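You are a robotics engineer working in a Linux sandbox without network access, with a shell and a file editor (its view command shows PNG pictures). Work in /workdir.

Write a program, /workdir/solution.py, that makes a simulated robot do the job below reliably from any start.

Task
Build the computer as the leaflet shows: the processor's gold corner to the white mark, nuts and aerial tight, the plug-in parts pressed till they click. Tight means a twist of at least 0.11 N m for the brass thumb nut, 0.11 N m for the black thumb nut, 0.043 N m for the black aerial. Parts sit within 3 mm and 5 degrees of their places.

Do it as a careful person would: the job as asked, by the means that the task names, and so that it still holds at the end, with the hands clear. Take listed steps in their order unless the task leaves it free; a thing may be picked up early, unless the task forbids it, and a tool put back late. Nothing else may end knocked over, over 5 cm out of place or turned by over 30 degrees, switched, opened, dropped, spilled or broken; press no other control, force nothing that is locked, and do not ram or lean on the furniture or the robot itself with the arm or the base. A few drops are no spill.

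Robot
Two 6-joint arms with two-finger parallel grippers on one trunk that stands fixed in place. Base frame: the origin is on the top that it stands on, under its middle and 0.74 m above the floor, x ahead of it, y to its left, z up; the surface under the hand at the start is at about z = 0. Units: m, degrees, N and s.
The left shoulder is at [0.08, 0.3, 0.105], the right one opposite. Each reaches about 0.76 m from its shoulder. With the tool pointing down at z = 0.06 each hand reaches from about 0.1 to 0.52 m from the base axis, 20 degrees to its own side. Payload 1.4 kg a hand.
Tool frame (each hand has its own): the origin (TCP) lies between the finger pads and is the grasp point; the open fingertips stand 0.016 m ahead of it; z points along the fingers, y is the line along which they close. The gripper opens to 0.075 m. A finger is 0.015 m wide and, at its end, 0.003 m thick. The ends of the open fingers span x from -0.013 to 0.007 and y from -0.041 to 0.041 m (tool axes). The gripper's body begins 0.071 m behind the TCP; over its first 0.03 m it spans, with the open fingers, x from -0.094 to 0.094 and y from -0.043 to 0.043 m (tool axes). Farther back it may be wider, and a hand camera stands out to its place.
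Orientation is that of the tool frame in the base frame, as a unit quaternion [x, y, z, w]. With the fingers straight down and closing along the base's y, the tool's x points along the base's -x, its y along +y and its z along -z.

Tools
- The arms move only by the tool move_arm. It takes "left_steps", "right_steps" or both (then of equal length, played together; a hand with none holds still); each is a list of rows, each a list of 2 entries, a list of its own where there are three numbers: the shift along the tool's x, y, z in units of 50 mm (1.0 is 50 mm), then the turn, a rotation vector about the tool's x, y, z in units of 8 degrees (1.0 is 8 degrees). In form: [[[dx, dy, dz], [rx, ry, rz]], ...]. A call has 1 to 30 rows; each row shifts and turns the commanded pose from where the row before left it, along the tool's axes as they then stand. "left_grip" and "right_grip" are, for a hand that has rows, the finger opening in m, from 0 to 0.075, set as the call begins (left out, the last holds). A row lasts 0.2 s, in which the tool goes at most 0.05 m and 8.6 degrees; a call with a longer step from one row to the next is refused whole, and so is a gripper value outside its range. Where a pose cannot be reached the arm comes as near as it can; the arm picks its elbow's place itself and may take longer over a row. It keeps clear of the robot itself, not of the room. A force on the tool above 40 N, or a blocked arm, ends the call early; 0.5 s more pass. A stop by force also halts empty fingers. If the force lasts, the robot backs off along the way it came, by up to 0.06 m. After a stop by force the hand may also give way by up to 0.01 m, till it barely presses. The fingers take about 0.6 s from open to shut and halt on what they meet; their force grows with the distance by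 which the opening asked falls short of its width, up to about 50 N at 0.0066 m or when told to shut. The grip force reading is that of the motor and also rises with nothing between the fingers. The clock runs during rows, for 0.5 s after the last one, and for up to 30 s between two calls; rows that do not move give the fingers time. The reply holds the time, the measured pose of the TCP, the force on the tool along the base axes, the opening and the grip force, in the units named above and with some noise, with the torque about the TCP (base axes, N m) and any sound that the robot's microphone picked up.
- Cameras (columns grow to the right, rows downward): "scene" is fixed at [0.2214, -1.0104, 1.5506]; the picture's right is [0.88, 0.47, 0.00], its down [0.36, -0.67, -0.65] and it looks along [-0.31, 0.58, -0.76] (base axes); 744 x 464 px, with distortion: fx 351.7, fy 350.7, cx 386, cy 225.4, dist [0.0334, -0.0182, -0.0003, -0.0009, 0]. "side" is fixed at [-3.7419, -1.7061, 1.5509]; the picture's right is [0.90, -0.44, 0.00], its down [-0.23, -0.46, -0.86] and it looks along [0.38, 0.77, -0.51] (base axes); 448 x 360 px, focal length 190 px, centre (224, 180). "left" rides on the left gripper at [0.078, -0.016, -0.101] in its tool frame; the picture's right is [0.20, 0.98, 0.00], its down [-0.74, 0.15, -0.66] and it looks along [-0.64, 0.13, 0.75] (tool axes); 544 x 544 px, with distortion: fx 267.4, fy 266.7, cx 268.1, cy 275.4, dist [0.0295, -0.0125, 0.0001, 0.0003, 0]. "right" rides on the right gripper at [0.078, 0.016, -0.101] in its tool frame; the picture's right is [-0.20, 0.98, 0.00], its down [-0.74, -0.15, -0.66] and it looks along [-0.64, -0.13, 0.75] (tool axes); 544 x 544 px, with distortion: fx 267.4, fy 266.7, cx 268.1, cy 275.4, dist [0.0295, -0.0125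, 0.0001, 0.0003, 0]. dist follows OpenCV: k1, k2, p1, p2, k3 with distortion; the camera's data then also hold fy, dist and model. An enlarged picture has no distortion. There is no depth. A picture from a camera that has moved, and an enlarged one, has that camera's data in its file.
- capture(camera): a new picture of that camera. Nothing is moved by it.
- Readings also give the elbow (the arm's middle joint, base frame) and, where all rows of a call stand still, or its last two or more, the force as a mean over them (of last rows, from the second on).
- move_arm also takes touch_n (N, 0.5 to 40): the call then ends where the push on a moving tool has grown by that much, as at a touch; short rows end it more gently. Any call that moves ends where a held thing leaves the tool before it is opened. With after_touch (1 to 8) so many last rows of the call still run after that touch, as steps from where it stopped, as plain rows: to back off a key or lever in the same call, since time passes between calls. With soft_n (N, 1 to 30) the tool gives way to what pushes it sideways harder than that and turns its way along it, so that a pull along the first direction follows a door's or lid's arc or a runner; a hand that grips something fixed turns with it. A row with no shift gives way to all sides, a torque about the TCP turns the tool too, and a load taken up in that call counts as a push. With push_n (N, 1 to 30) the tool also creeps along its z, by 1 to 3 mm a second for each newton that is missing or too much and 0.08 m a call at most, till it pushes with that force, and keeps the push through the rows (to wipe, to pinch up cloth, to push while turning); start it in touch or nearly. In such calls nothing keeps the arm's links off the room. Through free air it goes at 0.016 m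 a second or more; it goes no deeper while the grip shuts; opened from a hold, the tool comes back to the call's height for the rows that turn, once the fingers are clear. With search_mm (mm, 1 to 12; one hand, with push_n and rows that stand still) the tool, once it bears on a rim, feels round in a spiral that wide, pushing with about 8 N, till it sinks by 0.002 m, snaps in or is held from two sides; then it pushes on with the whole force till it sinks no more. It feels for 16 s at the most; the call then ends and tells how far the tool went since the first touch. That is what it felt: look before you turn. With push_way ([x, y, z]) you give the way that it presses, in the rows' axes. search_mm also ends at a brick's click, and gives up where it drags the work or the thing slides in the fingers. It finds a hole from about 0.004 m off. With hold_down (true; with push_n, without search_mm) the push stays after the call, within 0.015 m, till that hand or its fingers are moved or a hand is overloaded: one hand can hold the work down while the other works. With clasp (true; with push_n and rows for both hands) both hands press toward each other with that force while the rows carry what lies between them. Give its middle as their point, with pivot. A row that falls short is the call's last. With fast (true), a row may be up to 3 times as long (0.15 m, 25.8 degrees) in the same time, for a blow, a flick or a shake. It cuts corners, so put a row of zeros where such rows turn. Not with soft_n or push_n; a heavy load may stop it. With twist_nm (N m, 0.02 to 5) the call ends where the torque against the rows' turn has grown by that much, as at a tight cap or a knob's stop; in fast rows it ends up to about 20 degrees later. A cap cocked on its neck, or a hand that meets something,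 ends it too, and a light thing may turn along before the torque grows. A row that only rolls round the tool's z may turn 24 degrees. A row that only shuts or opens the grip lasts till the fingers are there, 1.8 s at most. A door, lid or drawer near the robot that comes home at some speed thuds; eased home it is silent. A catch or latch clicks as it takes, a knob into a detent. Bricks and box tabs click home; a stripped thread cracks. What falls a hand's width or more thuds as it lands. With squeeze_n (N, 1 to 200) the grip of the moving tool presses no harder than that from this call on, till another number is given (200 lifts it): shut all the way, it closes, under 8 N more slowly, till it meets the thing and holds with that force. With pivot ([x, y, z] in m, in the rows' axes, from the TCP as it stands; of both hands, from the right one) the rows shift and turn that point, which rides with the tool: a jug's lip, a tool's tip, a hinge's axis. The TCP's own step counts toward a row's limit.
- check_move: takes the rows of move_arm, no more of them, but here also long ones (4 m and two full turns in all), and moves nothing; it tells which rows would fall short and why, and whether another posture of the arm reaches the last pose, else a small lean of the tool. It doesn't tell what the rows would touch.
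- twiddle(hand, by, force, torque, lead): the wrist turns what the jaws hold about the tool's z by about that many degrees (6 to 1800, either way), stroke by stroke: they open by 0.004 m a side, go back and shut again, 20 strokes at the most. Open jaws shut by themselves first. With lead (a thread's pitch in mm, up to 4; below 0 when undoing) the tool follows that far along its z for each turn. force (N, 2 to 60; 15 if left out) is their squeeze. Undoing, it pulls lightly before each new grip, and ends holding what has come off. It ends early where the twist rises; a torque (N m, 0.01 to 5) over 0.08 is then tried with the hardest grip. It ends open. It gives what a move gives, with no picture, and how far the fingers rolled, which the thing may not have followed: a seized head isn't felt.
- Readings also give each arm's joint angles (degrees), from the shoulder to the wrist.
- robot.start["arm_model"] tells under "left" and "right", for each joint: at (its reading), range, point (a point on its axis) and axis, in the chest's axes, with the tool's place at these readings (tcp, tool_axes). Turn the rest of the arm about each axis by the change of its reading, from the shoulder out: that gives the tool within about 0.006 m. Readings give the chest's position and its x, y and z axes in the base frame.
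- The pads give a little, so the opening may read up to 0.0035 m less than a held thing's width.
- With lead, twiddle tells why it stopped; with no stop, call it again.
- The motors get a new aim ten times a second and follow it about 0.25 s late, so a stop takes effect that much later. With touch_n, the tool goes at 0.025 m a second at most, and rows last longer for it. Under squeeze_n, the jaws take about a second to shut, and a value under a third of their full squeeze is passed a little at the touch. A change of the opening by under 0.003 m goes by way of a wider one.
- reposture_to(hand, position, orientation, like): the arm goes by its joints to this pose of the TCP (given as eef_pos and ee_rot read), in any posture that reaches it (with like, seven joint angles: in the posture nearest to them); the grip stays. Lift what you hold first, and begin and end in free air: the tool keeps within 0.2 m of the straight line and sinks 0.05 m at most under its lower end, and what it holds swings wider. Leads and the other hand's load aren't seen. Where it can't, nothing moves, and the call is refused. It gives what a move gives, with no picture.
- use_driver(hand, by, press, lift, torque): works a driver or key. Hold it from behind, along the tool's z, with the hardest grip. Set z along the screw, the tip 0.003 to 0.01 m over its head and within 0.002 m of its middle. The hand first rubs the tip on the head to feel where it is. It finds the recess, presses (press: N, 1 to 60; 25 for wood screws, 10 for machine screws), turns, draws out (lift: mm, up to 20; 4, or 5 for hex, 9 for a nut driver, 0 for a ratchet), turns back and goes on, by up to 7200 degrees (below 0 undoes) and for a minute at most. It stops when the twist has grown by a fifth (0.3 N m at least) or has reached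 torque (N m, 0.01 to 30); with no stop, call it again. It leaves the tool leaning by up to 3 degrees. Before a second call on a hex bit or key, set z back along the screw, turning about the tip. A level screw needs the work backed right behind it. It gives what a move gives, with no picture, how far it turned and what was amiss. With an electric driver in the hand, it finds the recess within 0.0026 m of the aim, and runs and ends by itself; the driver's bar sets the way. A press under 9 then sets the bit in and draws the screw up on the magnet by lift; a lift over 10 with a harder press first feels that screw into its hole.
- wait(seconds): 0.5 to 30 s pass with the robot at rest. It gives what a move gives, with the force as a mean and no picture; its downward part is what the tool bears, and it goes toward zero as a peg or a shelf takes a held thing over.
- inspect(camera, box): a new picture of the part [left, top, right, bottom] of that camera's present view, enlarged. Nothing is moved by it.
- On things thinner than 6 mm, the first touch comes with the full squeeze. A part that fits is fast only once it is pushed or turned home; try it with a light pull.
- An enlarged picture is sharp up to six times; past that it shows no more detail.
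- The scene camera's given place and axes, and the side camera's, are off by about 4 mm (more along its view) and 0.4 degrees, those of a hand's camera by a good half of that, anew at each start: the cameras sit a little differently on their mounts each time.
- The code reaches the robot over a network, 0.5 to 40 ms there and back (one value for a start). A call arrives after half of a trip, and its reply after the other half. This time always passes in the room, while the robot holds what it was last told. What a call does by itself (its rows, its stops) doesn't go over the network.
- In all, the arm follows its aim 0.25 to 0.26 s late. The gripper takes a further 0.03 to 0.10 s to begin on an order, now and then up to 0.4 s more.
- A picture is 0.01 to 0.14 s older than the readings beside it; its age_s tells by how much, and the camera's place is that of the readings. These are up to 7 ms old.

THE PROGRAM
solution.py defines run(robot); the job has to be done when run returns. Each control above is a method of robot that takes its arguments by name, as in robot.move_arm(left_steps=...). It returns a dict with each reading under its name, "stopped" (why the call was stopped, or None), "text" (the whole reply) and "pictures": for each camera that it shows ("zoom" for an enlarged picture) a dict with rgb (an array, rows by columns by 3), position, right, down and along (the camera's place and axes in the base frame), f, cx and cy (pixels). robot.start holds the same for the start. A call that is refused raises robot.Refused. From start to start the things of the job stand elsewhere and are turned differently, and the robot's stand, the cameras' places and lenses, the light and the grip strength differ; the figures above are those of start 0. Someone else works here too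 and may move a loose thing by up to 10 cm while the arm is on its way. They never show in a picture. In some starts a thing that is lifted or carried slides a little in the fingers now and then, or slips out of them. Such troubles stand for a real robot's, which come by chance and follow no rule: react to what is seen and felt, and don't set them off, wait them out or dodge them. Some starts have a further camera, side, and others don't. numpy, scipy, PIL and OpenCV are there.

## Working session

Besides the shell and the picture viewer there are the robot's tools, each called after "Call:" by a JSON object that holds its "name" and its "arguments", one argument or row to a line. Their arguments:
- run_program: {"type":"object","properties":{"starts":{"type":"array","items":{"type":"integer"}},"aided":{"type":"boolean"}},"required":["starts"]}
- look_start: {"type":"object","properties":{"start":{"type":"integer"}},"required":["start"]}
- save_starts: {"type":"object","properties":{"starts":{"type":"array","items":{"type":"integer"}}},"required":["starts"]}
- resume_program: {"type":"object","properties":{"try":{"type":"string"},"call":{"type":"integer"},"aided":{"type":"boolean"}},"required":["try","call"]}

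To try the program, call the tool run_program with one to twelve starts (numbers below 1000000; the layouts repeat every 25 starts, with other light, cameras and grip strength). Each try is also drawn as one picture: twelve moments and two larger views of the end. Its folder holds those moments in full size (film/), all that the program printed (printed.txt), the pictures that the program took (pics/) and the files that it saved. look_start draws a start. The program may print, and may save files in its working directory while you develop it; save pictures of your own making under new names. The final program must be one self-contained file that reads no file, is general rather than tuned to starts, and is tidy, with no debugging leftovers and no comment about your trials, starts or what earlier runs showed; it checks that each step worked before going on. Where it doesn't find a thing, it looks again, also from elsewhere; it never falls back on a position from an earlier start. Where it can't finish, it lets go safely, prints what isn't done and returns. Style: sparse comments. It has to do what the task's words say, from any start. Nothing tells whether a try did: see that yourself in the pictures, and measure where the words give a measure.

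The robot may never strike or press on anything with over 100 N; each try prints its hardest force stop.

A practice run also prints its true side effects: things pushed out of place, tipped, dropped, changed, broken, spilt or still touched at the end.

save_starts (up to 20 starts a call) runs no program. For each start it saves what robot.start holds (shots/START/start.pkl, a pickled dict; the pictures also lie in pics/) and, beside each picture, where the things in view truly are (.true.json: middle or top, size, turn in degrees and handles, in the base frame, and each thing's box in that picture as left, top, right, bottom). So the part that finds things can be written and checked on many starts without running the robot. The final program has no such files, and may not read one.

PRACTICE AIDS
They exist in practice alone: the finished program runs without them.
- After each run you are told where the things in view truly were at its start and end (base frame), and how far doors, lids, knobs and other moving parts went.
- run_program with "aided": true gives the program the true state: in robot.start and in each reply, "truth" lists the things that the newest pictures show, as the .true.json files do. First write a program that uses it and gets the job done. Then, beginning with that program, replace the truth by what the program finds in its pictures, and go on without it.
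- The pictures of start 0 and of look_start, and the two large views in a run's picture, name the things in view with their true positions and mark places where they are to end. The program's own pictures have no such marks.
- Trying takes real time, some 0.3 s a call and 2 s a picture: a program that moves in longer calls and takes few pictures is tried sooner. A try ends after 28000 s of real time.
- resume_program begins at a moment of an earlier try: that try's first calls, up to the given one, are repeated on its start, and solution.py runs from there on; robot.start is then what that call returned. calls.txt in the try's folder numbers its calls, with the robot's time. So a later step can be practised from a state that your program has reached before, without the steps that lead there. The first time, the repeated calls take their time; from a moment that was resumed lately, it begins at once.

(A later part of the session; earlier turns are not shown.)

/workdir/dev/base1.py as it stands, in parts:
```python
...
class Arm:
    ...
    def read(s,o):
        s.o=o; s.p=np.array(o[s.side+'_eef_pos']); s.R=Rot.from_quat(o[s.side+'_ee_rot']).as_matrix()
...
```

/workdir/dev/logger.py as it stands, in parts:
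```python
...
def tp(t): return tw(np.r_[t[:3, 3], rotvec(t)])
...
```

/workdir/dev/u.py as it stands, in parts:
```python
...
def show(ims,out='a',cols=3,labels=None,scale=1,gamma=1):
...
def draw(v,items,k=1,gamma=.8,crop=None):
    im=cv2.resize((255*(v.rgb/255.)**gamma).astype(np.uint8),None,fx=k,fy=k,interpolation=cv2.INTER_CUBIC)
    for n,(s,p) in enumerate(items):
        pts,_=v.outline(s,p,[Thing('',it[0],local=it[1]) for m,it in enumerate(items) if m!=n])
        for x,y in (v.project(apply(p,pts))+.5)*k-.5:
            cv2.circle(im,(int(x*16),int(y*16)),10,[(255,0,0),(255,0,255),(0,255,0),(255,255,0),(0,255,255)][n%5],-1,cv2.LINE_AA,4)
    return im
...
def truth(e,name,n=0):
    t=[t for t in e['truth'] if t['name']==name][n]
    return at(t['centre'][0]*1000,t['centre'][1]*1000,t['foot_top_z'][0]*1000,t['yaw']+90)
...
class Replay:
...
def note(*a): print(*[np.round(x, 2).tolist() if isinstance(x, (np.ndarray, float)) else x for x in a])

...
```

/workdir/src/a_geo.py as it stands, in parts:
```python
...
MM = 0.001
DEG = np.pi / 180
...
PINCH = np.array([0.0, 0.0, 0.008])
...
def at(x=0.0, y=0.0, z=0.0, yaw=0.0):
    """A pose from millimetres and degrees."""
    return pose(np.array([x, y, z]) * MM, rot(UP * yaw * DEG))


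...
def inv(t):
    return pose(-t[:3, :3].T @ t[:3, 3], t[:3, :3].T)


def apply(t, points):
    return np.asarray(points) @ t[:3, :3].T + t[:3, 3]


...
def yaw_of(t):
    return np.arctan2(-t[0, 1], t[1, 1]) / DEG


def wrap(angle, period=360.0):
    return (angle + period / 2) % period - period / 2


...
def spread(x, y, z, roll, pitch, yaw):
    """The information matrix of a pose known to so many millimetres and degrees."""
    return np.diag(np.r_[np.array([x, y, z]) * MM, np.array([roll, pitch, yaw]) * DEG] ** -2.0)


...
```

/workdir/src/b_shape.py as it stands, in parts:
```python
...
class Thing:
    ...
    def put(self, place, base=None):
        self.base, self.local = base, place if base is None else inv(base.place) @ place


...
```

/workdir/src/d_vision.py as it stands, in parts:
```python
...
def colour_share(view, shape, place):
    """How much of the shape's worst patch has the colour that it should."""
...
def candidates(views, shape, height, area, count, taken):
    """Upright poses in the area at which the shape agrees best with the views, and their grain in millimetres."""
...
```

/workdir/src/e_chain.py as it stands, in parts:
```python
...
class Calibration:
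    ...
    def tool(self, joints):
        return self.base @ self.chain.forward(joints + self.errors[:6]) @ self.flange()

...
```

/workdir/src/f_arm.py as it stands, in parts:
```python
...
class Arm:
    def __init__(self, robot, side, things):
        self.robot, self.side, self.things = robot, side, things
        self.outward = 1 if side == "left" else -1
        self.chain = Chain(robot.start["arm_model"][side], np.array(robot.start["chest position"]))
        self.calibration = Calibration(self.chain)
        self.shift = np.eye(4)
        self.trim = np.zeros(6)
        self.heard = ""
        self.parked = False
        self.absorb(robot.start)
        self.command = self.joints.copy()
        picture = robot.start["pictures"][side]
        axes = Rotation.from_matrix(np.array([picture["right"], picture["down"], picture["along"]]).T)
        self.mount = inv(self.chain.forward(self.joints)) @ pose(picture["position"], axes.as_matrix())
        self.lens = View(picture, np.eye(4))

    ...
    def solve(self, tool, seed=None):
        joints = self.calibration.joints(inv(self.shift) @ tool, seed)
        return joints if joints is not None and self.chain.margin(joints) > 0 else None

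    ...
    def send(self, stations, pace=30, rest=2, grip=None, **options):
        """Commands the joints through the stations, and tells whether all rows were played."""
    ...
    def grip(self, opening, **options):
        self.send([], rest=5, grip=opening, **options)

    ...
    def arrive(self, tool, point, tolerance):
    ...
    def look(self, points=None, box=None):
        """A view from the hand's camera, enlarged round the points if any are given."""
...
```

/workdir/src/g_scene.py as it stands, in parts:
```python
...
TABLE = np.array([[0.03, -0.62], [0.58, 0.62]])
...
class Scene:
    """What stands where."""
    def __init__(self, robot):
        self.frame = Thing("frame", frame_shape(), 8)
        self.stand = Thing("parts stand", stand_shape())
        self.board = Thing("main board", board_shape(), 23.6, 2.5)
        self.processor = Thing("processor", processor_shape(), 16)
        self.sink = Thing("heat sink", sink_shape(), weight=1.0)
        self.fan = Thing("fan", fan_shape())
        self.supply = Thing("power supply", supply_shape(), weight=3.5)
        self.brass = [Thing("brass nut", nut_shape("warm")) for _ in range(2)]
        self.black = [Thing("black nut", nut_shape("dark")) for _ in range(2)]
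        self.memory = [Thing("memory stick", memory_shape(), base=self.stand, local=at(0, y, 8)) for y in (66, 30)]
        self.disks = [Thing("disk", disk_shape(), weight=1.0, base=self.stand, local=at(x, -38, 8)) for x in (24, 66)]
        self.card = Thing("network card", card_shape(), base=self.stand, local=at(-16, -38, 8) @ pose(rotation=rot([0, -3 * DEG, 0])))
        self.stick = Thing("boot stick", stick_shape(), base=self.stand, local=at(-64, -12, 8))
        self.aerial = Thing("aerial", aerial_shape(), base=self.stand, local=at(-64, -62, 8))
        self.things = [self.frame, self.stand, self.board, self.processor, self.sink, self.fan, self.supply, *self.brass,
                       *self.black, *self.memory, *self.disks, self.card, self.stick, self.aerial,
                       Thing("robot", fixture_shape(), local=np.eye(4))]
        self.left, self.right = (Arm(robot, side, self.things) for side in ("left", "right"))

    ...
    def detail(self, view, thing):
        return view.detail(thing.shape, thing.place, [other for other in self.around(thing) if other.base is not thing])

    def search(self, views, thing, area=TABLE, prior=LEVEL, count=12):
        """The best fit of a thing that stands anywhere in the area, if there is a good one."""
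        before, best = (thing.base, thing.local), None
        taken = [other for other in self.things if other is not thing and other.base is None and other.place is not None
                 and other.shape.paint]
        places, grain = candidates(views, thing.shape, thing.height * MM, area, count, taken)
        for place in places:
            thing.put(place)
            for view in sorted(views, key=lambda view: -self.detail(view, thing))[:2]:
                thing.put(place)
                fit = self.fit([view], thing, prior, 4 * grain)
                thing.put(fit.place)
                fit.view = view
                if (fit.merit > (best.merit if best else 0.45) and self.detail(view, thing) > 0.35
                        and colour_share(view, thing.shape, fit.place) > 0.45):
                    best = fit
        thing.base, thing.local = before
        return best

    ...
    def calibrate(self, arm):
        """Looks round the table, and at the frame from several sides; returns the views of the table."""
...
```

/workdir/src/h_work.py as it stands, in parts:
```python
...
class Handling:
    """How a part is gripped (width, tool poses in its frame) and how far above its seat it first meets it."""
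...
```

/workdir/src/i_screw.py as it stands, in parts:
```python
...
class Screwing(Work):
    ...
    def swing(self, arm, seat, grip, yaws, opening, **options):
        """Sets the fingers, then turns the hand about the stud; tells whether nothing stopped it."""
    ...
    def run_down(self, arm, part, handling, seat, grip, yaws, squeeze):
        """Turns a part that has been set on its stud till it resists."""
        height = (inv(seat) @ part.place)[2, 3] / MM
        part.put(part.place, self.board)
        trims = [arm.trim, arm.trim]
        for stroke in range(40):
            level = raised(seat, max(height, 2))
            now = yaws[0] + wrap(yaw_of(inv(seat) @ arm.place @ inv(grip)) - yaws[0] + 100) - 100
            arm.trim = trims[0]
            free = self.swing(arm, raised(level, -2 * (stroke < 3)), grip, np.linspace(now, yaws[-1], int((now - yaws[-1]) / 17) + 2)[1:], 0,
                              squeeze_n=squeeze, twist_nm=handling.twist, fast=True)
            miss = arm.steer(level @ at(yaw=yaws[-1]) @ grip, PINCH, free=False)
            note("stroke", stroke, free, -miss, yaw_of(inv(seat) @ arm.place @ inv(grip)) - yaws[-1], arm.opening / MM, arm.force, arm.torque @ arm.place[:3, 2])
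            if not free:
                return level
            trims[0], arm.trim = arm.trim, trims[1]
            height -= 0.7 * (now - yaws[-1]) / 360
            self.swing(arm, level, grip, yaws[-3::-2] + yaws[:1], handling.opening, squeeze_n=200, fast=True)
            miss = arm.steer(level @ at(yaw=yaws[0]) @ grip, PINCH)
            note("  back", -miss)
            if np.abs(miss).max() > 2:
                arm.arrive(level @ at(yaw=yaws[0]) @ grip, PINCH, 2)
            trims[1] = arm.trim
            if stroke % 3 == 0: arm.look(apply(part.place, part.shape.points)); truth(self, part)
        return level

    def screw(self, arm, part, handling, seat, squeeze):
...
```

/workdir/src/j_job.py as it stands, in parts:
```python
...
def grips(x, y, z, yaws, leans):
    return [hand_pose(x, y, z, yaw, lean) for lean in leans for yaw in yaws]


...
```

```bash
cd /workdir && cat dev/build.py dev/logger.py dev/lg py && cat dev/u.py
```

```text
"""build.py [--from RUN:stepname] [--x file] step step ..."""
import sys,glob,pickle,base64,copy
a=sys.argv[1:]; state=None; extra=''
def stream(path):
    out=[]
    with open(path,'rb') as f:
        while True:
            try: out.append(pickle.load(f))
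            except EOFError: return out
while a and a[0].startswith('--'):
    if a[0]=='--x': extra=open(a[1]).read()
    else:
        run,name=a[1].split(':'); d=sorted(glob.glob(f'/workdir/runs/{run}'))[-1]
        state=[k for k in stream(d+'/keep.pkl') if k['tag']=='state' and k['name'].startswith(name)][0]['state']
        st=stream(d+'/calls.pkl')[0][3]
        if st['t']>0:
            line=[l for l in open(d+'/solution.py') if l.startswith('_STATE =')][0]; st=pickle.loads(base64.b64decode(line.split("'")[1]))['start']
        state['start']=st; print('resume',d.split('/')[-1],'call',state['call'])
    a=a[2:]
s=''.join(open(f).read() for f in sorted(glob.glob('/workdir/src/[a-y]_*.py')))+open('/workdir/dev/logger.py').read()+extra
if a and '=' in a[0]:
    a={(tuple(pickle.load(open(f'/workdir/shots/{n}/start.pkl','rb'))['pictures']['scene']['position'])[0] if n else None):x.split('=')[1].split(',') for x in a for n in x.split('=')[0].split(',')}
    a={(round(float(k),4) if k else k):v for k,v in a.items()}
s+=f"\n_ONLY = {a!r}\n_STATE = "+(f"_pickle.loads(_b64.b64decode({base64.b64encode(pickle.dumps(state)).decode()!r}))" if state else 'None')+'\n'
open('/workdir/solution.py','w').write(s); compile(s,'s','exec')


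import pickle as _pickle, time as _time, traceback as _tb, base64 as _b64
_LOGF = [None]; _CALL = [0]; _LAST = [None]
def note(*a):
    if _LOGF[0] is None: _LOGF[0] = open('log.txt', 'a')
    print(f'[{_CALL[0]}]', *['(' + ' '.join(f'{y:g}' for y in np.round(x, 2) + 0.0) + ')' if isinstance(x, np.ndarray) else round(float(x), 2) if isinstance(x, (float, np.floating)) else x for x in a], file=_LOGF[0], flush=True)
def keep(tag, **k):
    with open('keep.pkl', 'ab') as f: _pickle.dump(dict(tag=tag, call=_CALL[0], **k), f)
def tw(t): return np.r_[t[:3] / MM, t[3:] / DEG].round(2)
def tp(t): return tw(np.r_[t[:3, 3], rotvec(t)])
def _things(arm): return [(t.name, t.place, t.base is arm) for t in arm.things]
def _flush():
    if _LAST[0]:
        call, v = _LAST[0]; keep('after', view=call, camera=v.camera, things=_things(v.arm)); _LAST[0] = None
class _Proxy:
    def __init__(s, robot):
        s._r = robot; s.start = robot.start; s.Refused = robot.Refused; s._f = open('calls.pkl', 'wb'); s._put('start', {}, robot.start)
    def _put(s, name, kw, o):
        o = dict(o); s.last = o
        if 'pictures' in o: o['pictures'] = {k: {a: b for a, b in v.items() if a != 'rgb'} for k, v in o['pictures'].items()}
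        _pickle.dump((_CALL[0], name, kw, o), s._f); s._f.flush()
    def __getattr__(s, name):
        def call(**kw):
            _flush(); _CALL[0] += 1
            try: o = getattr(s._r, name)(**kw)
            except s.Refused as e:
                note('REFUSED', name, str(e)); s._put(name, kw, {'refused': str(e)}); raise
            s._put(name, kw, o)
            extra = [l for l in o['text'].split('\n') if l and not l.startswith(('t:', 'left_', 'right_', 'chest', 'left joints', 'right joints'))]
            if name not in ('capture', 'inspect') and (extra or o.get('stopped')): note('>>', name, o.get('t'), o.get('stopped'), ' | '.join(extra))
            return o
        return call
_look = Arm.look
def _look2(self, *a, **k):
    v = _look(self, *a, **k)
    keep('view', side=self.side, camera=v.camera, mount=self.mount, opening=self.opening, joints=self.joints, shift=self.shift, things=_things(self))
    _LAST[0] = _CALL[0], v
    return v
Arm.look = _look2
def _state(job):
    bases = job.things + [job.left, job.right, None]
    return dict(things=[(bases.index(t.base), t.local) for t in job.things], call=_CALL[0],
                arms=[dict(cal={k: v for k, v in a.calibration.__dict__.items() if k != 'chain'}, **{k: getattr(a, k) for k in ('mount', 'command', 'trim', 'shift')}) for a in (job.left, job.right)])
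def _restore(job, st, now):
    bases = job.things + [job.left, job.right, None]; _CALL[0] = st['call']
    for t, (b, l) in zip(job.things, st['things']): t.base, t.local = bases[b - len(st['things']) - 3 if b >= len(st['things']) else b], l
    for a, d in zip((job.left, job.right), st['arms']):
        d = dict(d); a.calibration.__dict__.update(d.pop('cal')); a.__dict__.update(d); a.absorb(now)
def truth(job, part):
    c = [t for t in job.left.robot.last.get('truth') or [] if all(w in t['name'] for w in part.name.split())]
    if c:
        t = min(c, key=lambda t: np.linalg.norm(t['centre'][:2] - part.place[:2, 3]))
        note('TRUE', t['name'], np.array(t['centre']) / MM, 'yaw', t['yaw'], 'tilt', t.get('tilt'), np.array(t['foot_top_z']) / MM, {k: v for k, v in t.items() if k not in ('name', 'centre', 'yaw', 'tilt', 'foot_top_z', 'box', 'size')} or '')
_steps = Job.steps
def _steps2(job):
    if _STATE: _restore(job, _STATE, _NOW[0])
    def wrapped(name, step):
        def go():
            note('=====', name, job.left.robot.last.get('t'))
            try: step()
            except Trouble as e:
                note('TROUBLE', str(e)); print(name, 'TROUBLE', e)
                for a in (job.left, job.right):
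                    if a.load() or name == 'main board': raise
            _flush(); keep('state', name=name, state=_state(job))
        return name, go
    out = _steps(job); names = [s[0] for s in out]
    only = _ONLY.get(round(float(job.left.robot.start['pictures']['scene']['position'][0]), 4), _ONLY.get(None)) if isinstance(_ONLY, dict) else _ONLY
    if only: out = [(n, (lambda n=n: globals()[n](job))) if n.startswith('x_') else out[[n in m for m in names].index(True)] for n in only]
    return [wrapped(*s) for s in out]
Job.steps = _steps2
_run = run; _NOW = [None]
def run(robot):
    t0 = _time.process_time(); p = _Proxy(robot)
    if _STATE:
        _NOW[0] = robot.start; p.start = _STATE['start']
        for v in p.start['pictures'].values(): v['rgb'] = np.zeros((544, 544, 3), np.uint8)
    try: _run(p)
    except Exception: note(_tb.format_exc()); print(_tb.format_exc()[-400:])
    _flush(); print('calls', _CALL[0], 'cpu', round(_time.process_time() - t0))
#!/bin/bash
# lg RUN [from-pattern] : log without settle lines
sed -n "/===== ${2:-}/,\$p" /workdir/runs/$1/log.txt | grep -v '  settle' | awk '{k=$1 $2; if (($2=="held"||$2=="base") && seen[k]++) next; print}' | cut -c1-${W:-220}
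#!/bin/bash
# run stdin with dev utils loaded
cd /workdir/dev; (echo "from u import *"; cat) > /workdir/dev/_tmp$$.py; python /workdir/dev/_tmp$$.py "$@"; rm /workdir/dev/_tmp$$.py
import pickle,cv2,numpy as np,glob
def load(run):
    L=pickle.load(open(glob.glob(f'/workdir/runs/{run}*/log.pkl')[0],'rb'))
    for e in L:
        if 'png' in e: e['cam']['rgb']=cv2.imdecode(e['png'],1)[...,::-1].copy()
    return L
def show(ims,out='a',cols=3,labels=None,scale=1,gamma=1):
    h=max(i.shape[0] for i in ims);w=max(i.shape[1] for i in ims);cols=min(cols,len(ims))
    W=np.zeros((h*((len(ims)+cols-1)//cols),w*cols,3),np.uint8)
    for k,i in enumerate(ims):
        i=np.ascontiguousarray(i).copy()
        if i.ndim==2: i=np.dstack([i]*3).copy()
        if gamma!=1: i=(255*(i/255.)**gamma).astype(np.uint8)
        if labels is not None: cv2.putText(i,str(labels[k]),(3,14),0,0.5,(255,255,0),1)
        W[h*(k//cols):h*(k//cols)+i.shape[0],w*(k%cols):w*(k%cols)+i.shape[1]]=i
    if scale!=1: W=cv2.resize(W,None,fx=scale,fy=scale,interpolation=cv2.INTER_AREA if scale<1 else cv2.INTER_CUBIC)
    cv2.imwrite(f'/workdir/tmp/{out}.png',W[...,::-1])
for _f in sorted(glob.glob('/workdir/src/[a-y]_*.py')): exec(compile(open(_f).read(),_f,'exec'))
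np.set_printoptions(suppress=True,linewidth=200,precision=3)
def camT(c): return pose(c['position'],Rotation.from_matrix(np.array([c['right'],c['down'],c['along']]).T).as_matrix())
def V(e): return View(e['cam'],camT(e['cam']))
def draw(v,items,k=1,gamma=.8,crop=None):
    im=cv2.resize((255*(v.rgb/255.)**gamma).astype(np.uint8),None,fx=k,fy=k,interpolation=cv2.INTER_CUBIC)
    for n,(s,p) in enumerate(items):
        pts,_=v.outline(s,p,[Thing('',it[0],local=it[1]) for m,it in enumerate(items) if m!=n])
        for x,y in (v.project(apply(p,pts))+.5)*k-.5:
            cv2.circle(im,(int(x*16),int(y*16)),10,[(255,0,0),(255,0,255),(0,255,0),(255,255,0),(0,255,255)][n%5],-1,cv2.LINE_AA,4)
    return im
def rectify(v,place,z,x0,x1,y0,y1,k=6,grid=10,axes='xy',gamma=.7):
    a,b=np.meshgrid(np.arange(x0,x1,1/k),np.arange(y1,y0,-1/k))
    P={'xy':np.dstack([a,b,z+0*a]),'xz':np.dstack([a,z+0*a,b]),'yz':np.dstack([z+0*a,a,b])}[axes]
    px=v.project(apply(place,P*MM)).astype(np.float32)
    im=cv2.remap((255*(v.rgb/255.)**gamma).astype(np.uint8),px,None,cv2.INTER_CUBIC); o=im.copy()
    for x in range(int(np.ceil(x0/grid)*grid),int(x1),grid): cv2.line(o,(int((x-x0)*k),0),(int((x-x0)*k),9999),(255,255,0),1)
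    for y in range(int(np.ceil(y0/grid)*grid),int(y1),grid): cv2.line(o,(0,int((y1-y)*k)),(9999,int((y1-y)*k)),(255,255,0),1)
    im=cv2.addWeighted(im,.7,o,.3,0)
    for x in range(int(np.ceil(x0/grid)*grid),int(x1),grid): cv2.putText(im,str(x),(int((x-x0)*k)+1,im.shape[0]-3),0,.4,(255,0,0),1)
    for y in range(int(np.ceil(y0/grid)*grid),int(y1),grid): cv2.putText(im,str(y),(1,int((y1-y)*k)-2),0,.4,(255,0,0),1)
    return im
def truth(e,name,n=0):
    t=[t for t in e['truth'] if t['name']==name][n]
    return at(t['centre'][0]*1000,t['centre'][1]*1000,t['foot_top_z'][0]*1000,t['yaw']+90)
def tw(t): return np.r_[t[:3]/MM,t[3:]/DEG].round(2)
def tri(obs):
    A=np.zeros((3,3));b=np.zeros(3);rs=[]
    for v,place,px in obs:
        c=inv(place)@v.camera; r=unit(c[:3,:3]@np.r_[(np.array(px)-v.centre)/v.focal,1]); M=np.eye(3)-np.outer(r,r);A+=M;b+=M@c[:3,3];rs.append((M,c[:3,3]))
    p=np.linalg.solve(A,b); return (p/MM).round(1),np.round([np.linalg.norm(M@(p-c))/MM for M,c in rs],1)
def visible(v,shape,place,others=()):
    eye=(inv(place)@v.camera)[:3,3]; points=shape.edges(eye)
    keep=np.flatnonzero(v.shows(v.project(apply(place,points))))
    keep=keep[~shape.hides(eye,points[keep],-0.04*MM)]
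    for other,op in others:
        into=inv(op)@place; keep=keep[~other.hides(apply(into,eye),apply(into,points[keep]),0.4*MM)]
    return keep,eye
def bundle(make,par,groups,fixed=(),reaches=(2,1.2,.8,.5,.3,0,0),sig=2.0,arg=False,quiet=False):
    """groups: dicts with views, place, anchor, prior, others(optional, relative to place)"""
    names=[k for k in par if k not in fixed]; p0=dict(par); n=len(names)
    for reach in reaches:
        cache={}
        def shapes(v):
            key=getattr(v,'arg',None) if arg else None
            if key not in cache:
                mk=(lambda p:make(p,key)) if arg else make
                cache[key]=(mk(par),[mk({**par,k:par[k]+1e-5}) for k in names])
            return cache[key]
        data=[]
        for g in groups:
            parts=[]
            for v in g['views']:
                S,D=shapes(v)
                keep,eye=visible(v,S,g['place'],g.get('others',()))
                if len(keep)<3: continue
                pts=S.edges(eye)[keep]; px,nr=v.normals(g['place'],pts,S.tangents[keep])
                depth=np.median(apply(inv(v.camera)@g['place'],pts)[:,2]); span=float(np.clip(reach*MM*v.focal[0]/depth,2.5,60))
                J=v.jacobian(g['place'],pts,nr)
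                G=np.array([((d.edges(eye)[keep]-pts)/1e-5*J[:,:3]).sum(1) for d in D]).T
                parts.append((*v.steps(px,nr,int(span)+2),J,G,np.full(len(pts),span/2)))
            data.append([np.concatenate(x) for x in zip(*parts)])
        dp=np.zeros(n); tws=[np.zeros(6) for g in groups]
        for shrink in .85**np.arange(8):
            H=np.eye(n)/sig**2; b=np.array([p0[k]-par[k] for k in names])/sig**2; st=[]
            for g,(off,w,J,G,wd),t in zip(groups,data,tws):
                aim,tr=match(off,w,J@t+G@dp,np.maximum(wd*shrink,.8)); g['share']=np.mean(tr>.4); g['rms']=np.sqrt(np.sum(tr*(aim-J@t-G@dp)**2)/tr.sum()); tr=tr/1.5**2
                A=(J.T*tr)@J+g['prior']; g['info']=A; a=J.T@(tr*aim)+g['prior']@twist_between(g['place'],g['anchor']); B=(J.T*tr)@G
                Ai=np.linalg.inv(A); H+=(G.T*tr)@G-B.T@Ai@B; b+=G.T@(tr*aim)-B.T@Ai@a; st.append((Ai,a,B))
            dp=np.linalg.solve(H,b); tws=[Ai@(a-B@dp) for Ai,a,B in st]
        for k,d in zip(names,dp): par[k]+=d
        for g,t in zip(groups,tws): g['place']=nudged(g['place'],t)
    sd=np.sqrt(np.diag(np.linalg.inv(H)))
    if not quiet:
        print(', '.join(f'{k}={par[k]:.2f}'+(f'(±{s:.1f})' if s>.15 else '') for k,s in zip(names,sd)))
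        print('share',np.round([g['share'] for g in groups],2)[:30],'rms',np.round(np.mean([g['rms'] for g in groups]),2))
    return par
NOM={s:pose([.0782,-k*.0162,-.1003],Rotation.from_matrix(np.array([[k*.2028,.9792,0],[-.7385,k*.1527,-.6566],[-.643,k*.1336,.7542]]).T).as_matrix()) for s,k in (('left',1),('right',-1))}
def loadv(run):
    L=load(run); M=dict(NOM)
    for side in M:
        es=[e for e in L if e['tag']=='finger' and e['side']==side]
        if es: M[side]=inv(fit_edges([View(es[3]['cam'],np.eye(4))],finger_shape(es[3]['opening']),inv(NOM[side]),spread(2,2,2,.25,.25,.25),7).place)
    for e in L:
        e['v']=V(e); e['mount']=M[e['side']]; e['v'].mask_hand(M[e['side']],e['opening'])
    return L
def find(L,name,n=0):
    out={}
    for e in L:
        for t in e['truth']:
            if t['name']==name: out[tuple(t['centre'])]=at(t['centre'][0]*1000,t['centre'][1]*1000,t['foot_top_z'][0]*1000,t['yaw']+90)
    return list(out.values())[n] if n is not None else list(out.values())
def pairs(L,tag):
    es=[e for e in L if e['tag']==tag]
    return [(a,b) for a,b in zip(es[::2],es[1::2])]
def stream(path):
    out=[]
    with open(path,'rb') as f:
        while True:
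            try: out.append(pickle.load(f))
            except EOFError: return out
def rundir(run): return sorted(glob.glob(f'/workdir/runs/{run}'))[-1]
def calls(run): return stream(rundir(run)+'/calls.pkl')
def kept(run): return stream(rundir(run)+'/keep.pkl')
def loadc(run):
    L=loadv(run); obs=[o for o in pickle.load(open('/workdir/tmp/obs.pkl','rb')) if o['run']==run]
    s=pickle.load(open(f"/workdir/shots/{run.split('start')[1]}/start.pkl",'rb'))
    for side in NOM:
        cal=Calibration(Chain(s['arm_model'][side],np.array([0,0,.105])))
        for o in obs:
            if o['side']==side: cal.add(o['tag'],o['P']@at(z=3*(o['tag']=='frame')),spread(1,1,1,.1,.1,.3),cal.chain.inverse(o['tool']),o['mount']@o['rel'],o['info'])
        for e in L:
            if e['side']==side: e['tool']=cal.tool(cal.chain.inverse(pose(e['p'],e['R']))); e['v'].camera=e['tool']@e['mount']; e['cal']=cal
    return L
def groups_for(tag,name,S,runs=(1,4,20),n=0,off=np.eye(4),prior=(2,2,1.5,.25,.25,2)):
    G=[]
    for r in runs:
        L=loadc(f'008_start{r}')
        for a,b in pairs(L,tag):
            P=min(find(L,name,None),key=lambda P:np.linalg.norm(b['v'].project(P[:3,3])-272))@off
            f=fit_edges([b['v']],S,P,spread(*prior),4)
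            G.append(dict(views=[b['v']],place=f.place,anchor=P,prior=spread(*prior)))
    return G
class FakeRobot:
    def __init__(s,n=1): s.start=pickle.load(open(f'/workdir/shots/{n}/start.pkl','rb'))
def layout(n):
    import json
    out={}
    for t in {(t['name'],tuple(t['centre'])):t for f in glob.glob(f'/workdir/shots/{n}/pics/000_*.true.json') for t in json.load(open(f))['things'] if 'centre' in t and 'foot_top_z' in t}.values():
        out.setdefault(t['name'],[]).append(at(t['centre'][0]*1000,t['centre'][1]*1000,t['foot_top_z'][0]*1000,t['yaw']+90))
    return out
def picmap(run):
    fs=sorted((int(p.split('/')[-1].split('_')[0]),p) for p in glob.glob(rundir(run)+'/pics/*.png'))
    ks=[c[0] for c in calls(run) if c[1] in ('capture','inspect') and 'pictures' in c[3]]
    return dict(zip(ks[::-1],[p for n,p in fs][::-1]))
def views(run, only=None):
    d=rundir(run); C={c[0]:c for c in calls(run)}; out=[]
    pics=picmap(run)
    ks=[k for k in kept(run) if k['tag']=='view']; off=0
    for k in ks:
        if only is not None and k['call'] not in only: continue
        o=C[k['call']][3]; p=dict(list(o['pictures'].values())[0]); p['rgb']=cv2.imread(pics[k['call']+off])[...,::-1]
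        v=View(p,k['camera']); v.mask_hand(k['mount'],k['opening']); v.__dict__.update({a:b for a,b in k.items() if a!='camera'}); v.truth=o.get('truth'); out.append(v)
    return out
def tp(t): return tw(np.r_[t[:3, 3], rotvec(t)])
class Replay:
    class Refused(Exception): pass
    def __init__(s,run):
        s.C=calls(run); s.k=0; s.pics=picmap(run); s.start=s.fill(0); s.truth={}
        for c in s.C:
            for t in c[3].get('truth') or []: s.truth.setdefault(t['name'],{})[tuple(np.round(t['centre'][:2],2))]=at(t['centre'][0]*1000,t['centre'][1]*1000,t['foot_top_z'][0]*1000,t['yaw']+90)
    def fill(s,k):
        o=s.C[k][3]
        for n,p in o.get('pictures',{}).items():
            f=s.pics.get(k); p['rgb']=cv2.imread(f)[...,::-1] if f else np.zeros((544,544,3),np.uint8)
        return o
    def __getattr__(s,name):
        def call(**kw):
            if name in('capture','inspect'):
                s.k+=1
                while s.C[s.k][1] not in ('capture','inspect'): s.k+=1
            else:
                while s.k+1<len(s.C) and s.C[s.k+1][1] not in ('capture','inspect'): s.k+=1
                if s.C[s.k][1] in ('capture','inspect'): raise EOFError
            return s.fill(s.k)
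        return call
def note(*a): print(*[np.round(x, 2).tolist() if isinstance(x, (np.ndarray, float)) else x for x in a])

SHAPES={t.name:t.shape for t in Scene(FakeRobot()).things}
def overlay(v,names=None,k=1):
    its=[(SHAPES[n],p) for n,p,h in v.things if p is not None and n!='robot' and (names is None or n in names)]
    return draw(v,its,k)[::-1,::-1]
def peek(run,cs=None,last=6,names=None,raw=False,out='a',cols=3,scale=1,gamma=.8):
    ks=[k['call'] for k in kept(run) if k['tag']=='view']; vs=views(run,cs or ks[-last:])
    after={k['view']:k for k in kept(run) if k['tag']=='after'}
    for v in vs:
        if v.call in after: v.things=after[v.call]['things']; v.camera=after[v.call]['camera']
    show([(255*(v.rgb[::-1,::-1]/255.)**gamma).astype(np.uint8) if raw else overlay(v,names) for v in vs],labels=[v.call for v in vs],out=out,cols=cols,scale=scale)
def track(run,side):
    C=calls(run); s=C[0][3]; ch=Chain(s['arm_model'][side],np.array(s['chest position']))
    rd=lambda o:pose(o[side+'_eef_pos'],Rotation.from_quat(o[side+'_ee_rot']).as_matrix())
    T=rd(s); out=[]
    for n,name,kw,o in C[1:]:
        if side+'_steps' in kw:
            for a,b in kw[side+'_steps']: T=T@pose(np.array(a)*.05,rot(np.array(b)*8*DEG))
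            q0=np.array(o[side+'_joint angles'])[MOVING_JOINTS]*DEG
            out.append((n,ch.inverse(T,q0)/DEG,ch.inverse(rd(o),q0)/DEG,q0/DEG,o))
    return ch,out
def staged(n,cls=None):
    job=(cls or Job)(FakeRobot(n)); L=layout(n)
    def P(name,k=0,z=None):
        p=L[name][k].copy()
        if z is not None: p[2,3]=z*MM
        return p
    for t,name in ((job.frame,'computer frame'),(job.board,'main board'),(job.processor,'processor'),(job.sink,'heat sink'),(job.fan,'cooling fan'),(job.supply,'power supply')):
        if name in L: t.put(P(name,0,t.height))
    for ts,name in ((job.brass,'brass thumb nut'),(job.black,'black thumb nut')):
        for k,t in enumerate(ts):
            if k<len(L.get(name,[])): t.put(P(name,k))
    job.frame.put(at(350,0,6.5))
    m=max(L['memory stick'],key=lambda p:p[1,3]); job.stand.put(m@at(0,-66,-8))
    return job
def aviews(run,cs):
    vs=views(run,cs); after={k['view']:k for k in kept(run) if k['tag']=='after'}
    for v in vs:
        v.before=v.things; v.camera0=v.camera
        if v.call in after: v.things=after[v.call]['things']; v.camera=after[v.call]['camera']
    return vs
def placeof(v,name,k=None):
    c=[(h,p) for n,p,h in v.things if n==name and p is not None]
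    return max(c,key=lambda c:c[0])[1] if k is None else c[k][1]
def crop(v,point,half=45,size=400,items=(),gamma=.7):
    import copy
    c=v.project(point); k=size/(2*half); w=copy.copy(v)
    M=np.array([[k,0,-k*(c[0]-half)],[0,k,-k*(c[1]-half)]])
    w.rgb=cv2.warpAffine(v.rgb,M,(size,size),flags=cv2.INTER_CUBIC); w.clear=cv2.warpAffine(v.clear,M,(size,size),flags=0)
    w.focal=v.focal*k; w.centre=v.centre*k+M[:,2]
    return draw(w,list(items),1,gamma)[::-1,::-1]
```

```bash
cd /workdir && cat dev/t_choose.py dev/t_survey.py dev/t_fit.py; ls runs | tail -30; ls shots
```

```text
from u import *
import time,sys
for n in map(int,sys.argv[1:]):
    job=staged(n); t=time.time()
    def mount(arm,part,handling,base,goals,click=False):
        try: g,goal=job.choose(arm,part,handling,goals); part.put(goal,base)
        except Exception as e: print(part.name,str(e)[:50]); part.put(goals[0],base)
    class Done(Exception): pass
    def pick(arm,part,handling,goals): mount(arm,part,handling,job.board,goals); raise Done
    job.mount=mount; job.pick=pick
    for name,step in job.steps()[1:]:
        try: step()
        except Done: pass
    print(time.time()-t)
from u import *
import sys,time
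for run in sys.argv[1:]:
    r=Replay(run); sc=Scene(r); out=[]; S=sc.search; F=[]; ft=sc.fit
    def fit(*a): F.append(ft(*a)); return F[-1]
    sc.fit=fit
    def search(views,thing,*a,**k):
        F.clear(); f=S(views,thing,*a,**k)
        if thing.name=='frame': out.append('F' if f and f.share>.75 else '.'); return f
        T=[P for n,d in r.truth.items() if all(w in n for w in thing.name.split()) for P in d.values()]
        out.append(f' {thing.name[:5]} '+(f'{min(np.linalg.norm((f.place-P)[:2,3]) for P in T)/MM:.0f}/{f.merit:.2f}/{max([0]+[g.merit for g in F if g.view and g.view.detail(thing.shape,g.place,[o for o in sc.things if o.place is not None and o is not thing and o.base is not thing])>.35 and colour_share(g.view,thing.shape,g.place)>.45 and min(np.linalg.norm((g.place-P)[:2,3]) for P in T)>.012]):.2f}' if f else 'MISSING')); return f
    sc.search=search; t=time.time(); sc.survey(); print(run,''.join(out),round(time.time()-t))
from u import *
import time,sys
old={}; exec('import cv2,numpy as np',old); old.update({k:v for k,v in globals().items() if k!='old'}); exec(open('/workdir/tmp/d_vision_old.py').read(),old)
cases=[('016_start6',63,'frame'),('016_start0',63,'frame'),('016_start2',63,'frame'),('016_start3',63,'frame'),('016_start5',63,'frame'),('014_start0',59,'frame'),('016_start0',130,'heat sink'),('016_start0',146,'heat sink'),('016_start0',106,'main board'),('016_start3',180,'main board'),('016_start5',121,'main board'),('016_start7',104,'frame'),('016_start0',93,'processor'),('016_start0',133,'fan')]
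rng=np.random.default_rng(1)
for run,c,name in cases:
    v=aviews(run,[c-1,c,c+1])[0]; v.camera=v.camera0
    P=[p for n,p,h in v.before if n==name][0]; hand=v.camera@inv(v.mount)
    others=[Thing(n,SHAPES[n],local=p) for n,p,h in v.before if p is not None and n!=name and np.linalg.norm((p-P)[:3,3])<.25]
    spot=name not in('frame','main board')
    out=[]
    for F in (old['fit_edges'],fit_edges):
        R=[];t=time.time()
        for k in range(12):
            Q=nudged(P,np.r_[rng.normal(size=3)*[1.5,1.5,1]*MM,0,0,0]) if k else P
            f=F([v],SHAPES[name],Q,spread(8,8,2,.3,.3,4) if spot else about(hand,P,spread(3,3,2,.4,.4,1)),12 if spot else 8,others)
            R.append((f.merit,apply(inv(f.place),hand[:3,3])/MM))
        m=np.array([r[0] for r in R]); X=np.array([r[1] for r in R])
        out.append(f'merit {m.min():.2f} {np.median(m):.2f} {m.max():.2f} sd {X.std(0).round(2)} {1000*(time.time()-t)/12:.0f}ms')
    print(run,c,name,' | '.join(out))
003_start4
004_start0
005_start0
006_start0
007_start0
007_start1
007_start2
008_start1
008_start20
008_start4
009_start1
010_start1
010_start4
011_start1
012_start1
013_start0
013_start2
013_start3
013_start5
013_start6
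013_start7
014_start0
015_start0
016_start0
016_start2
016_start3
016_start5
016_start6
016_start7
0
1
10
11
12
13
14
15
16
17
18
19
2
20
21
22
23
24
3
4
5
6
7
8
9
```

View /workdir/runs/016_start0/film.png

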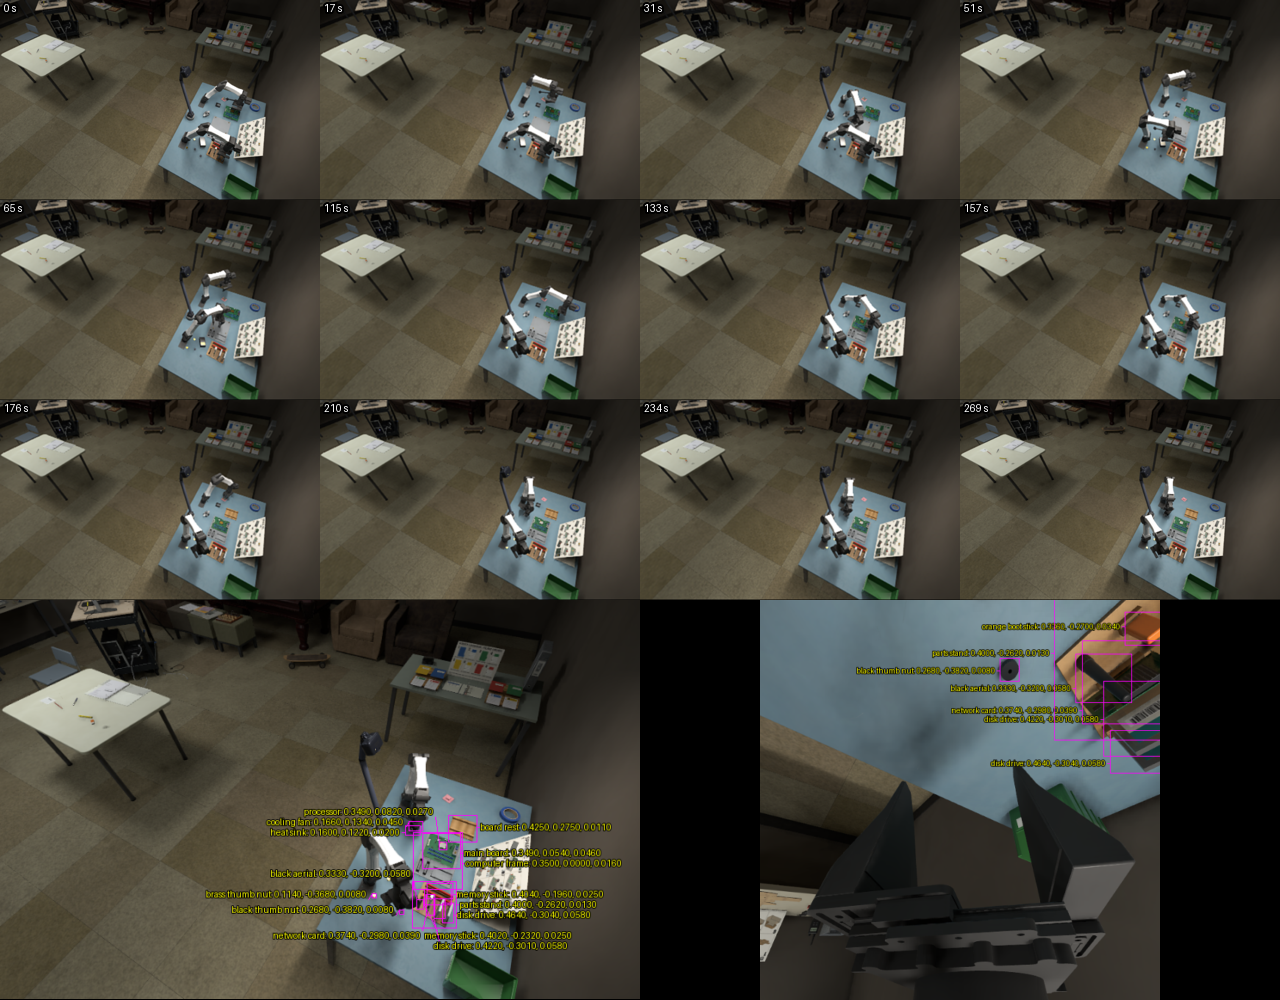

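```bash
cd /workdir && ls runs/016_start0 && (cd dev && python t_survey.py 016_start0 016_start2 016_start3 > ../tmp/s1.txt 2>&1 & cd dev && python t_survey.py 016_start5 016_start6 016_start7 > ../tmp/s2.txt 2>&1; wait); cat tmp/s1.txt tmp/s2.txt
```

```text
calls.pkl
calls.txt
film
film.png
keep.pkl
log.txt
pics
printed.txt
solution.py
016_start0 FF main  0/0.72/0.32 parts MISSING power 1/0.80/0.28 heat  4/0.73/0.50 fan 2/0.71/0.50 proce 1/0.64/0.54 brass 1/0.97/0.64 brass 2/0.94/0.64 black 1/0.83/0.65 black 2/0.80/0.65 32
016_start2 FF main  2/0.73/0.35 parts 1/0.74/0.42 power 2/0.75/0.15 heat  1/0.67/0.00 fan 1/0.75/0.46 proce 2/0.66/0.27 brass 2/0.85/0.43 brass 1/0.83/0.43 black 1/0.80/0.43 black 3/0.75/0.43 36
016_start3 FF main  1/0.71/0.30 parts 0/0.60/0.30 power 5/0.80/0.00 heat  3/0.66/0.00 fan 1/0.74/0.39 proce 1/0.63/0.00 brass 7/1.00/0.39 brass 4/0.82/0.39 black 3/0.85/0.44 black 2/0.80/0.44 36
016_start5 FF main  0/0.70/0.25 parts 0/0.62/0.29 power 4/0.82/0.00 heat  3/0.70/0.16 fan 1/0.71/0.17 proce 1/0.54/0.00 brass 1/1.00/0.50 brass 2/0.86/0.50 black 1/0.87/0.51 black 0/0.78/0.51 37
016_start6 FF main  1/0.71/0.28 parts 0/0.66/0.25 power 3/0.76/0.00 heat  4/0.62/0.10 fan 4/0.70/0.41 proce 4/0.76/0.00 brass 3/0.98/0.52 brass 2/0.86/0.52 black 1/0.83/0.52 black 2/0.77/0.52 36
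016_start7 FF main  0/0.71/0.28 parts 1/0.55/0.28 power 1/0.81/0.00 heat  1/0.68/0.00 fan 1/0.78/0.50 proce 3/0.82/0.10 brass 3/1.00/0.47 brass 1/0.99/0.47 black 1/0.83/0.42 black 2/0.80/0.44 38
```

```bash
cd /workdir && ./py <<'E'
r=Replay('016_start0'); sc=Scene(r)
views=sc.calibrate(sc.left)+sc.calibrate(sc.right)
for view in views: view.camera = view.arm.calibration.tool(view.joints) @ view.arm.mount
thing=sc.stand
print([tp(P) for P in r.truth['parts stand'].values()])
places,grain=candidates(views,thing.shape,0,TABLE,12,[sc.frame])
print(grain)
ims=[]
for place in places[:6]:
    thing.put(place)
    for view in sorted(views, key=lambda view: -sc.detail(view, thing))[:2]:
        thing.put(place)
        fit=sc.fit([view],thing,spread(20,20,5,1,1,10),4*grain)
        thing.put(fit.place)
        print(tp(place),views.index(view),tp(fit.place),round(fit.merit,2),round(sc.detail(view,thing),2),colour_share(view,thing.shape,fit.place))
        if len(ims)<2: ims.append(draw(view,[(thing.shape,fit.place)]))
show(ims)
E
```

```text
[array([ 400., -262.,    0.,    0.,    0.,   -3.])]
4.773101716913228
[ 407.08 -262.02    0.      0.      0.     -5.  ] 10 [ 400.78 -262.97   -1.2    -0.76   -0.     -3.87] 0.4 0.81 1.0
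[ 407.08 -262.02    0.      0.      0.     -5.  ] 8 [ 399.72 -263.89   -1.12   -0.41    0.11   -3.69] 0.45 0.5 1.0
[ 445.26  277.34    0.     -0.     -0.   -175.  ] 4 [ 433.79  271.68   -0.89    2.15   -2.46 -177.8 ] 0.3 0.78 0.0
[ 445.26  277.34    0.     -0.     -0.   -175.  ] 0 [ 430.04  276.25    4.55   -0.87   -2.2  -178.6 ] 0.31 0.51 0.0
[ 430.94 -266.79    0.      0.      0.      0.  ] 10 [ 441.12 -267.12   -0.67    0.76    0.82   -0.23] 0.23 0.72 0.84
[ 430.94 -266.79    0.      0.      0.      0.  ] 11 [ 416.88 -264.37   -3.22   -0.15    0.01   -3.52] 0.35 0.49 1.0
[ 402.3  -228.61    0.      0.      0.      5.  ] 10 [ 402.61 -226.91   -0.34   -0.31    0.2    -3.86] 0.2 0.72 0.8
[ 402.3  -228.61    0.      0.      0.      5.  ] 11 [ 402.09 -227.55    0.89   -0.67    0.07   -3.62] 0.29 0.69 0.8
[440.49 248.7    0.     0.     0.   180.  ] 4 [ 422.64  244.04    5.85    0.11   -1.51 -177.91] 0.22 0.71 0.0
[440.49 248.7    0.     0.     0.   180.  ] 5 [ 441.9   263.67   -1.74   -1.39    1.07 -177.96] 0.2 0.53 0.0
[ 450.03 -257.24    0.      0.      0.     10.  ] 10 [ 436.53 -268.78    1.27    2.09    0.06   -2.05] 0.26 0.74 0.96
[ 450.03 -257.24    0.      0.      0.     10.  ] 11 [ 449.26 -266.2    -7.67    0.92    0.59   -3.49] 0.29 0.48 1.0
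```

View /workdir/tmp/a.png

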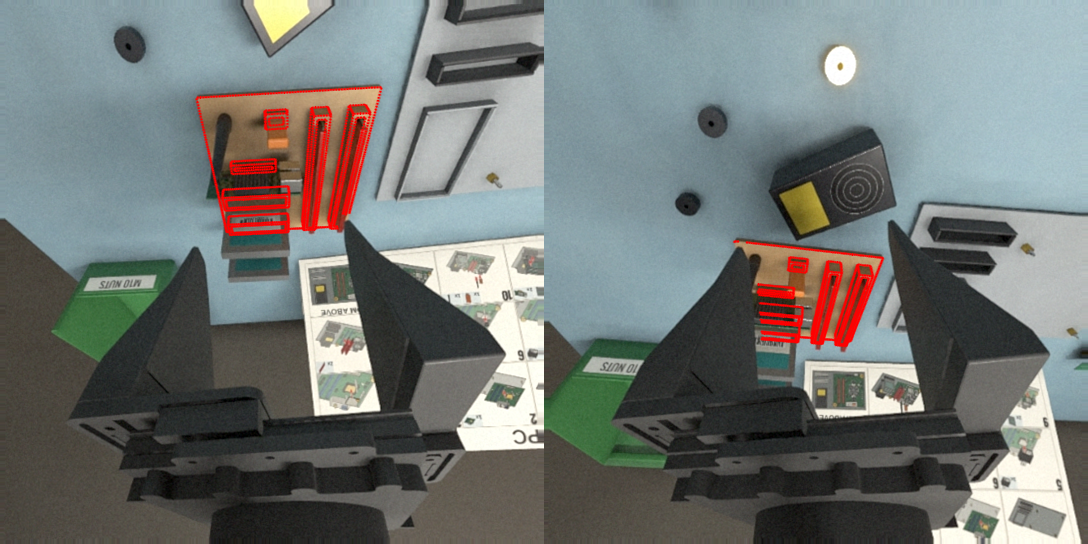

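```bash
cd /workdir && python - <<'E'
import re
def sub(f,a,b):
    s=open(f).read(); assert a in s,(f,a); open(f,'w').write(s.replace(a,b,1))
sub('src/f_arm.py','        self.heard = ""\n','        self.heard = ""\n        self.grasp = None\n')
sub('src/g_scene.py','(best.merit if best else 0.45)','(best.merit if best else 0.38)')
E
cat > dev/x_nut.py <<'E'


def x_probe(job, arm, part, handling, level, grip, yaws, squeeze):
    def log(tag):
        note('PROBE', tag, round(yaw_of(inv(level) @ arm.place @ inv(grip)), 1), 'T', round(float(arm.torque @ arm.place[:3, 2]), 3), 'lag', (arm.command - arm.joints)[5] / DEG, 'open', arm.opening / MM, 'F', arm.robot.last[arm.side + '_finger_force'], arm.force)
    def see():
        arm.look(apply(part.place, part.shape.points)); truth(job, part)
    log('stopped'); see()
    arm.heard = ''
    for s in (4, 8, 15, 25, 200):
        now = yaws[0] + wrap(yaw_of(inv(level) @ arm.place @ inv(grip)) - yaws[0] + 100) - 100
        mid = yaws[len(yaws) // 3]
        job.swing(arm, level, grip, np.linspace(now, mid, int(abs(now - mid) / 17) + 2)[1:], handling.opening, squeeze_n=200, fast=True)
        arm.arrive(level @ at(yaw=mid) @ grip, PINCH, 2)
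        for k in range(1, 3):
            arm.send([arm.solve(level @ at(yaw=mid - 3 * k) @ grip, arm.command) + arm.trim], rest=3); log('free')
        arm.grip(0, squeeze_n=s); log(f'shut {s}')
        top = 0
        for k in range(3, 13):
            arm.send([arm.solve(level @ at(yaw=mid - 3 * k) @ grip, arm.command) + arm.trim], rest=3); log(s)
            top = max(top, abs(arm.torque @ arm.place[:3, 2]))
            if 'crack' in arm.heard: see(); return True
        see()
    job.rounds = getattr(job, 'rounds', 0) + 1
    return top > 0.1 or job.rounds > 1

def _nut(job, part, seat, squeeze):
    handling = Handling(21, grips(0, 0, 14.5, [0], (8, 14, 20, 26, 32)), 12.5, 9)
    handling.twist = 0.13
    job.screw(job.right, part, handling, job.board.place @ seat, squeeze)
def _far(job, parts): return sorted(parts, key=lambda p: -np.linalg.norm((p.place[:3, 3] - job.right.chain.points[0])[:2]) * (p.base is None))[0]
def x_A(job): _nut(job, _far(job, job.brass), at(-77, 77), 8)
def x_B(job): _nut(job, _far(job, job.brass), at(77, -77), 15)
def x_C(job): _nut(job, _far(job, job.black), at(43, 28, 39.3), 10)
def x_D(job): _nut(job, _far(job, job.black), at(-43, 28, 39.3), 10)
def x_aer(job):
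    handling = Handling(9.4, grips(0, 0, 72, [0], (26, 32, 38, 44)), 11, 10, 16)
    handling.twist = 0.1
    job.screw(job.right, job.aerial, handling, job.board.place @ at(72, -2, 27), 8)
E
sed -i 's/for stroke in range(40):/for stroke in range(int(3000 \/ (yaws[0] - yaws[-1]))):/' src/i_screw.py
python dev/build.py --x dev/x_nut.py 0=survey,board,x_A,x_B 2=survey,board,x_aer,x_B 3=survey,board,proc,sink,x_C,fan 5=survey,board,memory,card,stick,aerial 6=survey,board,proc,sink,fan,memory,card 7=survey,board,stick,proc,sink,x_D
```

```text
(no output)
```

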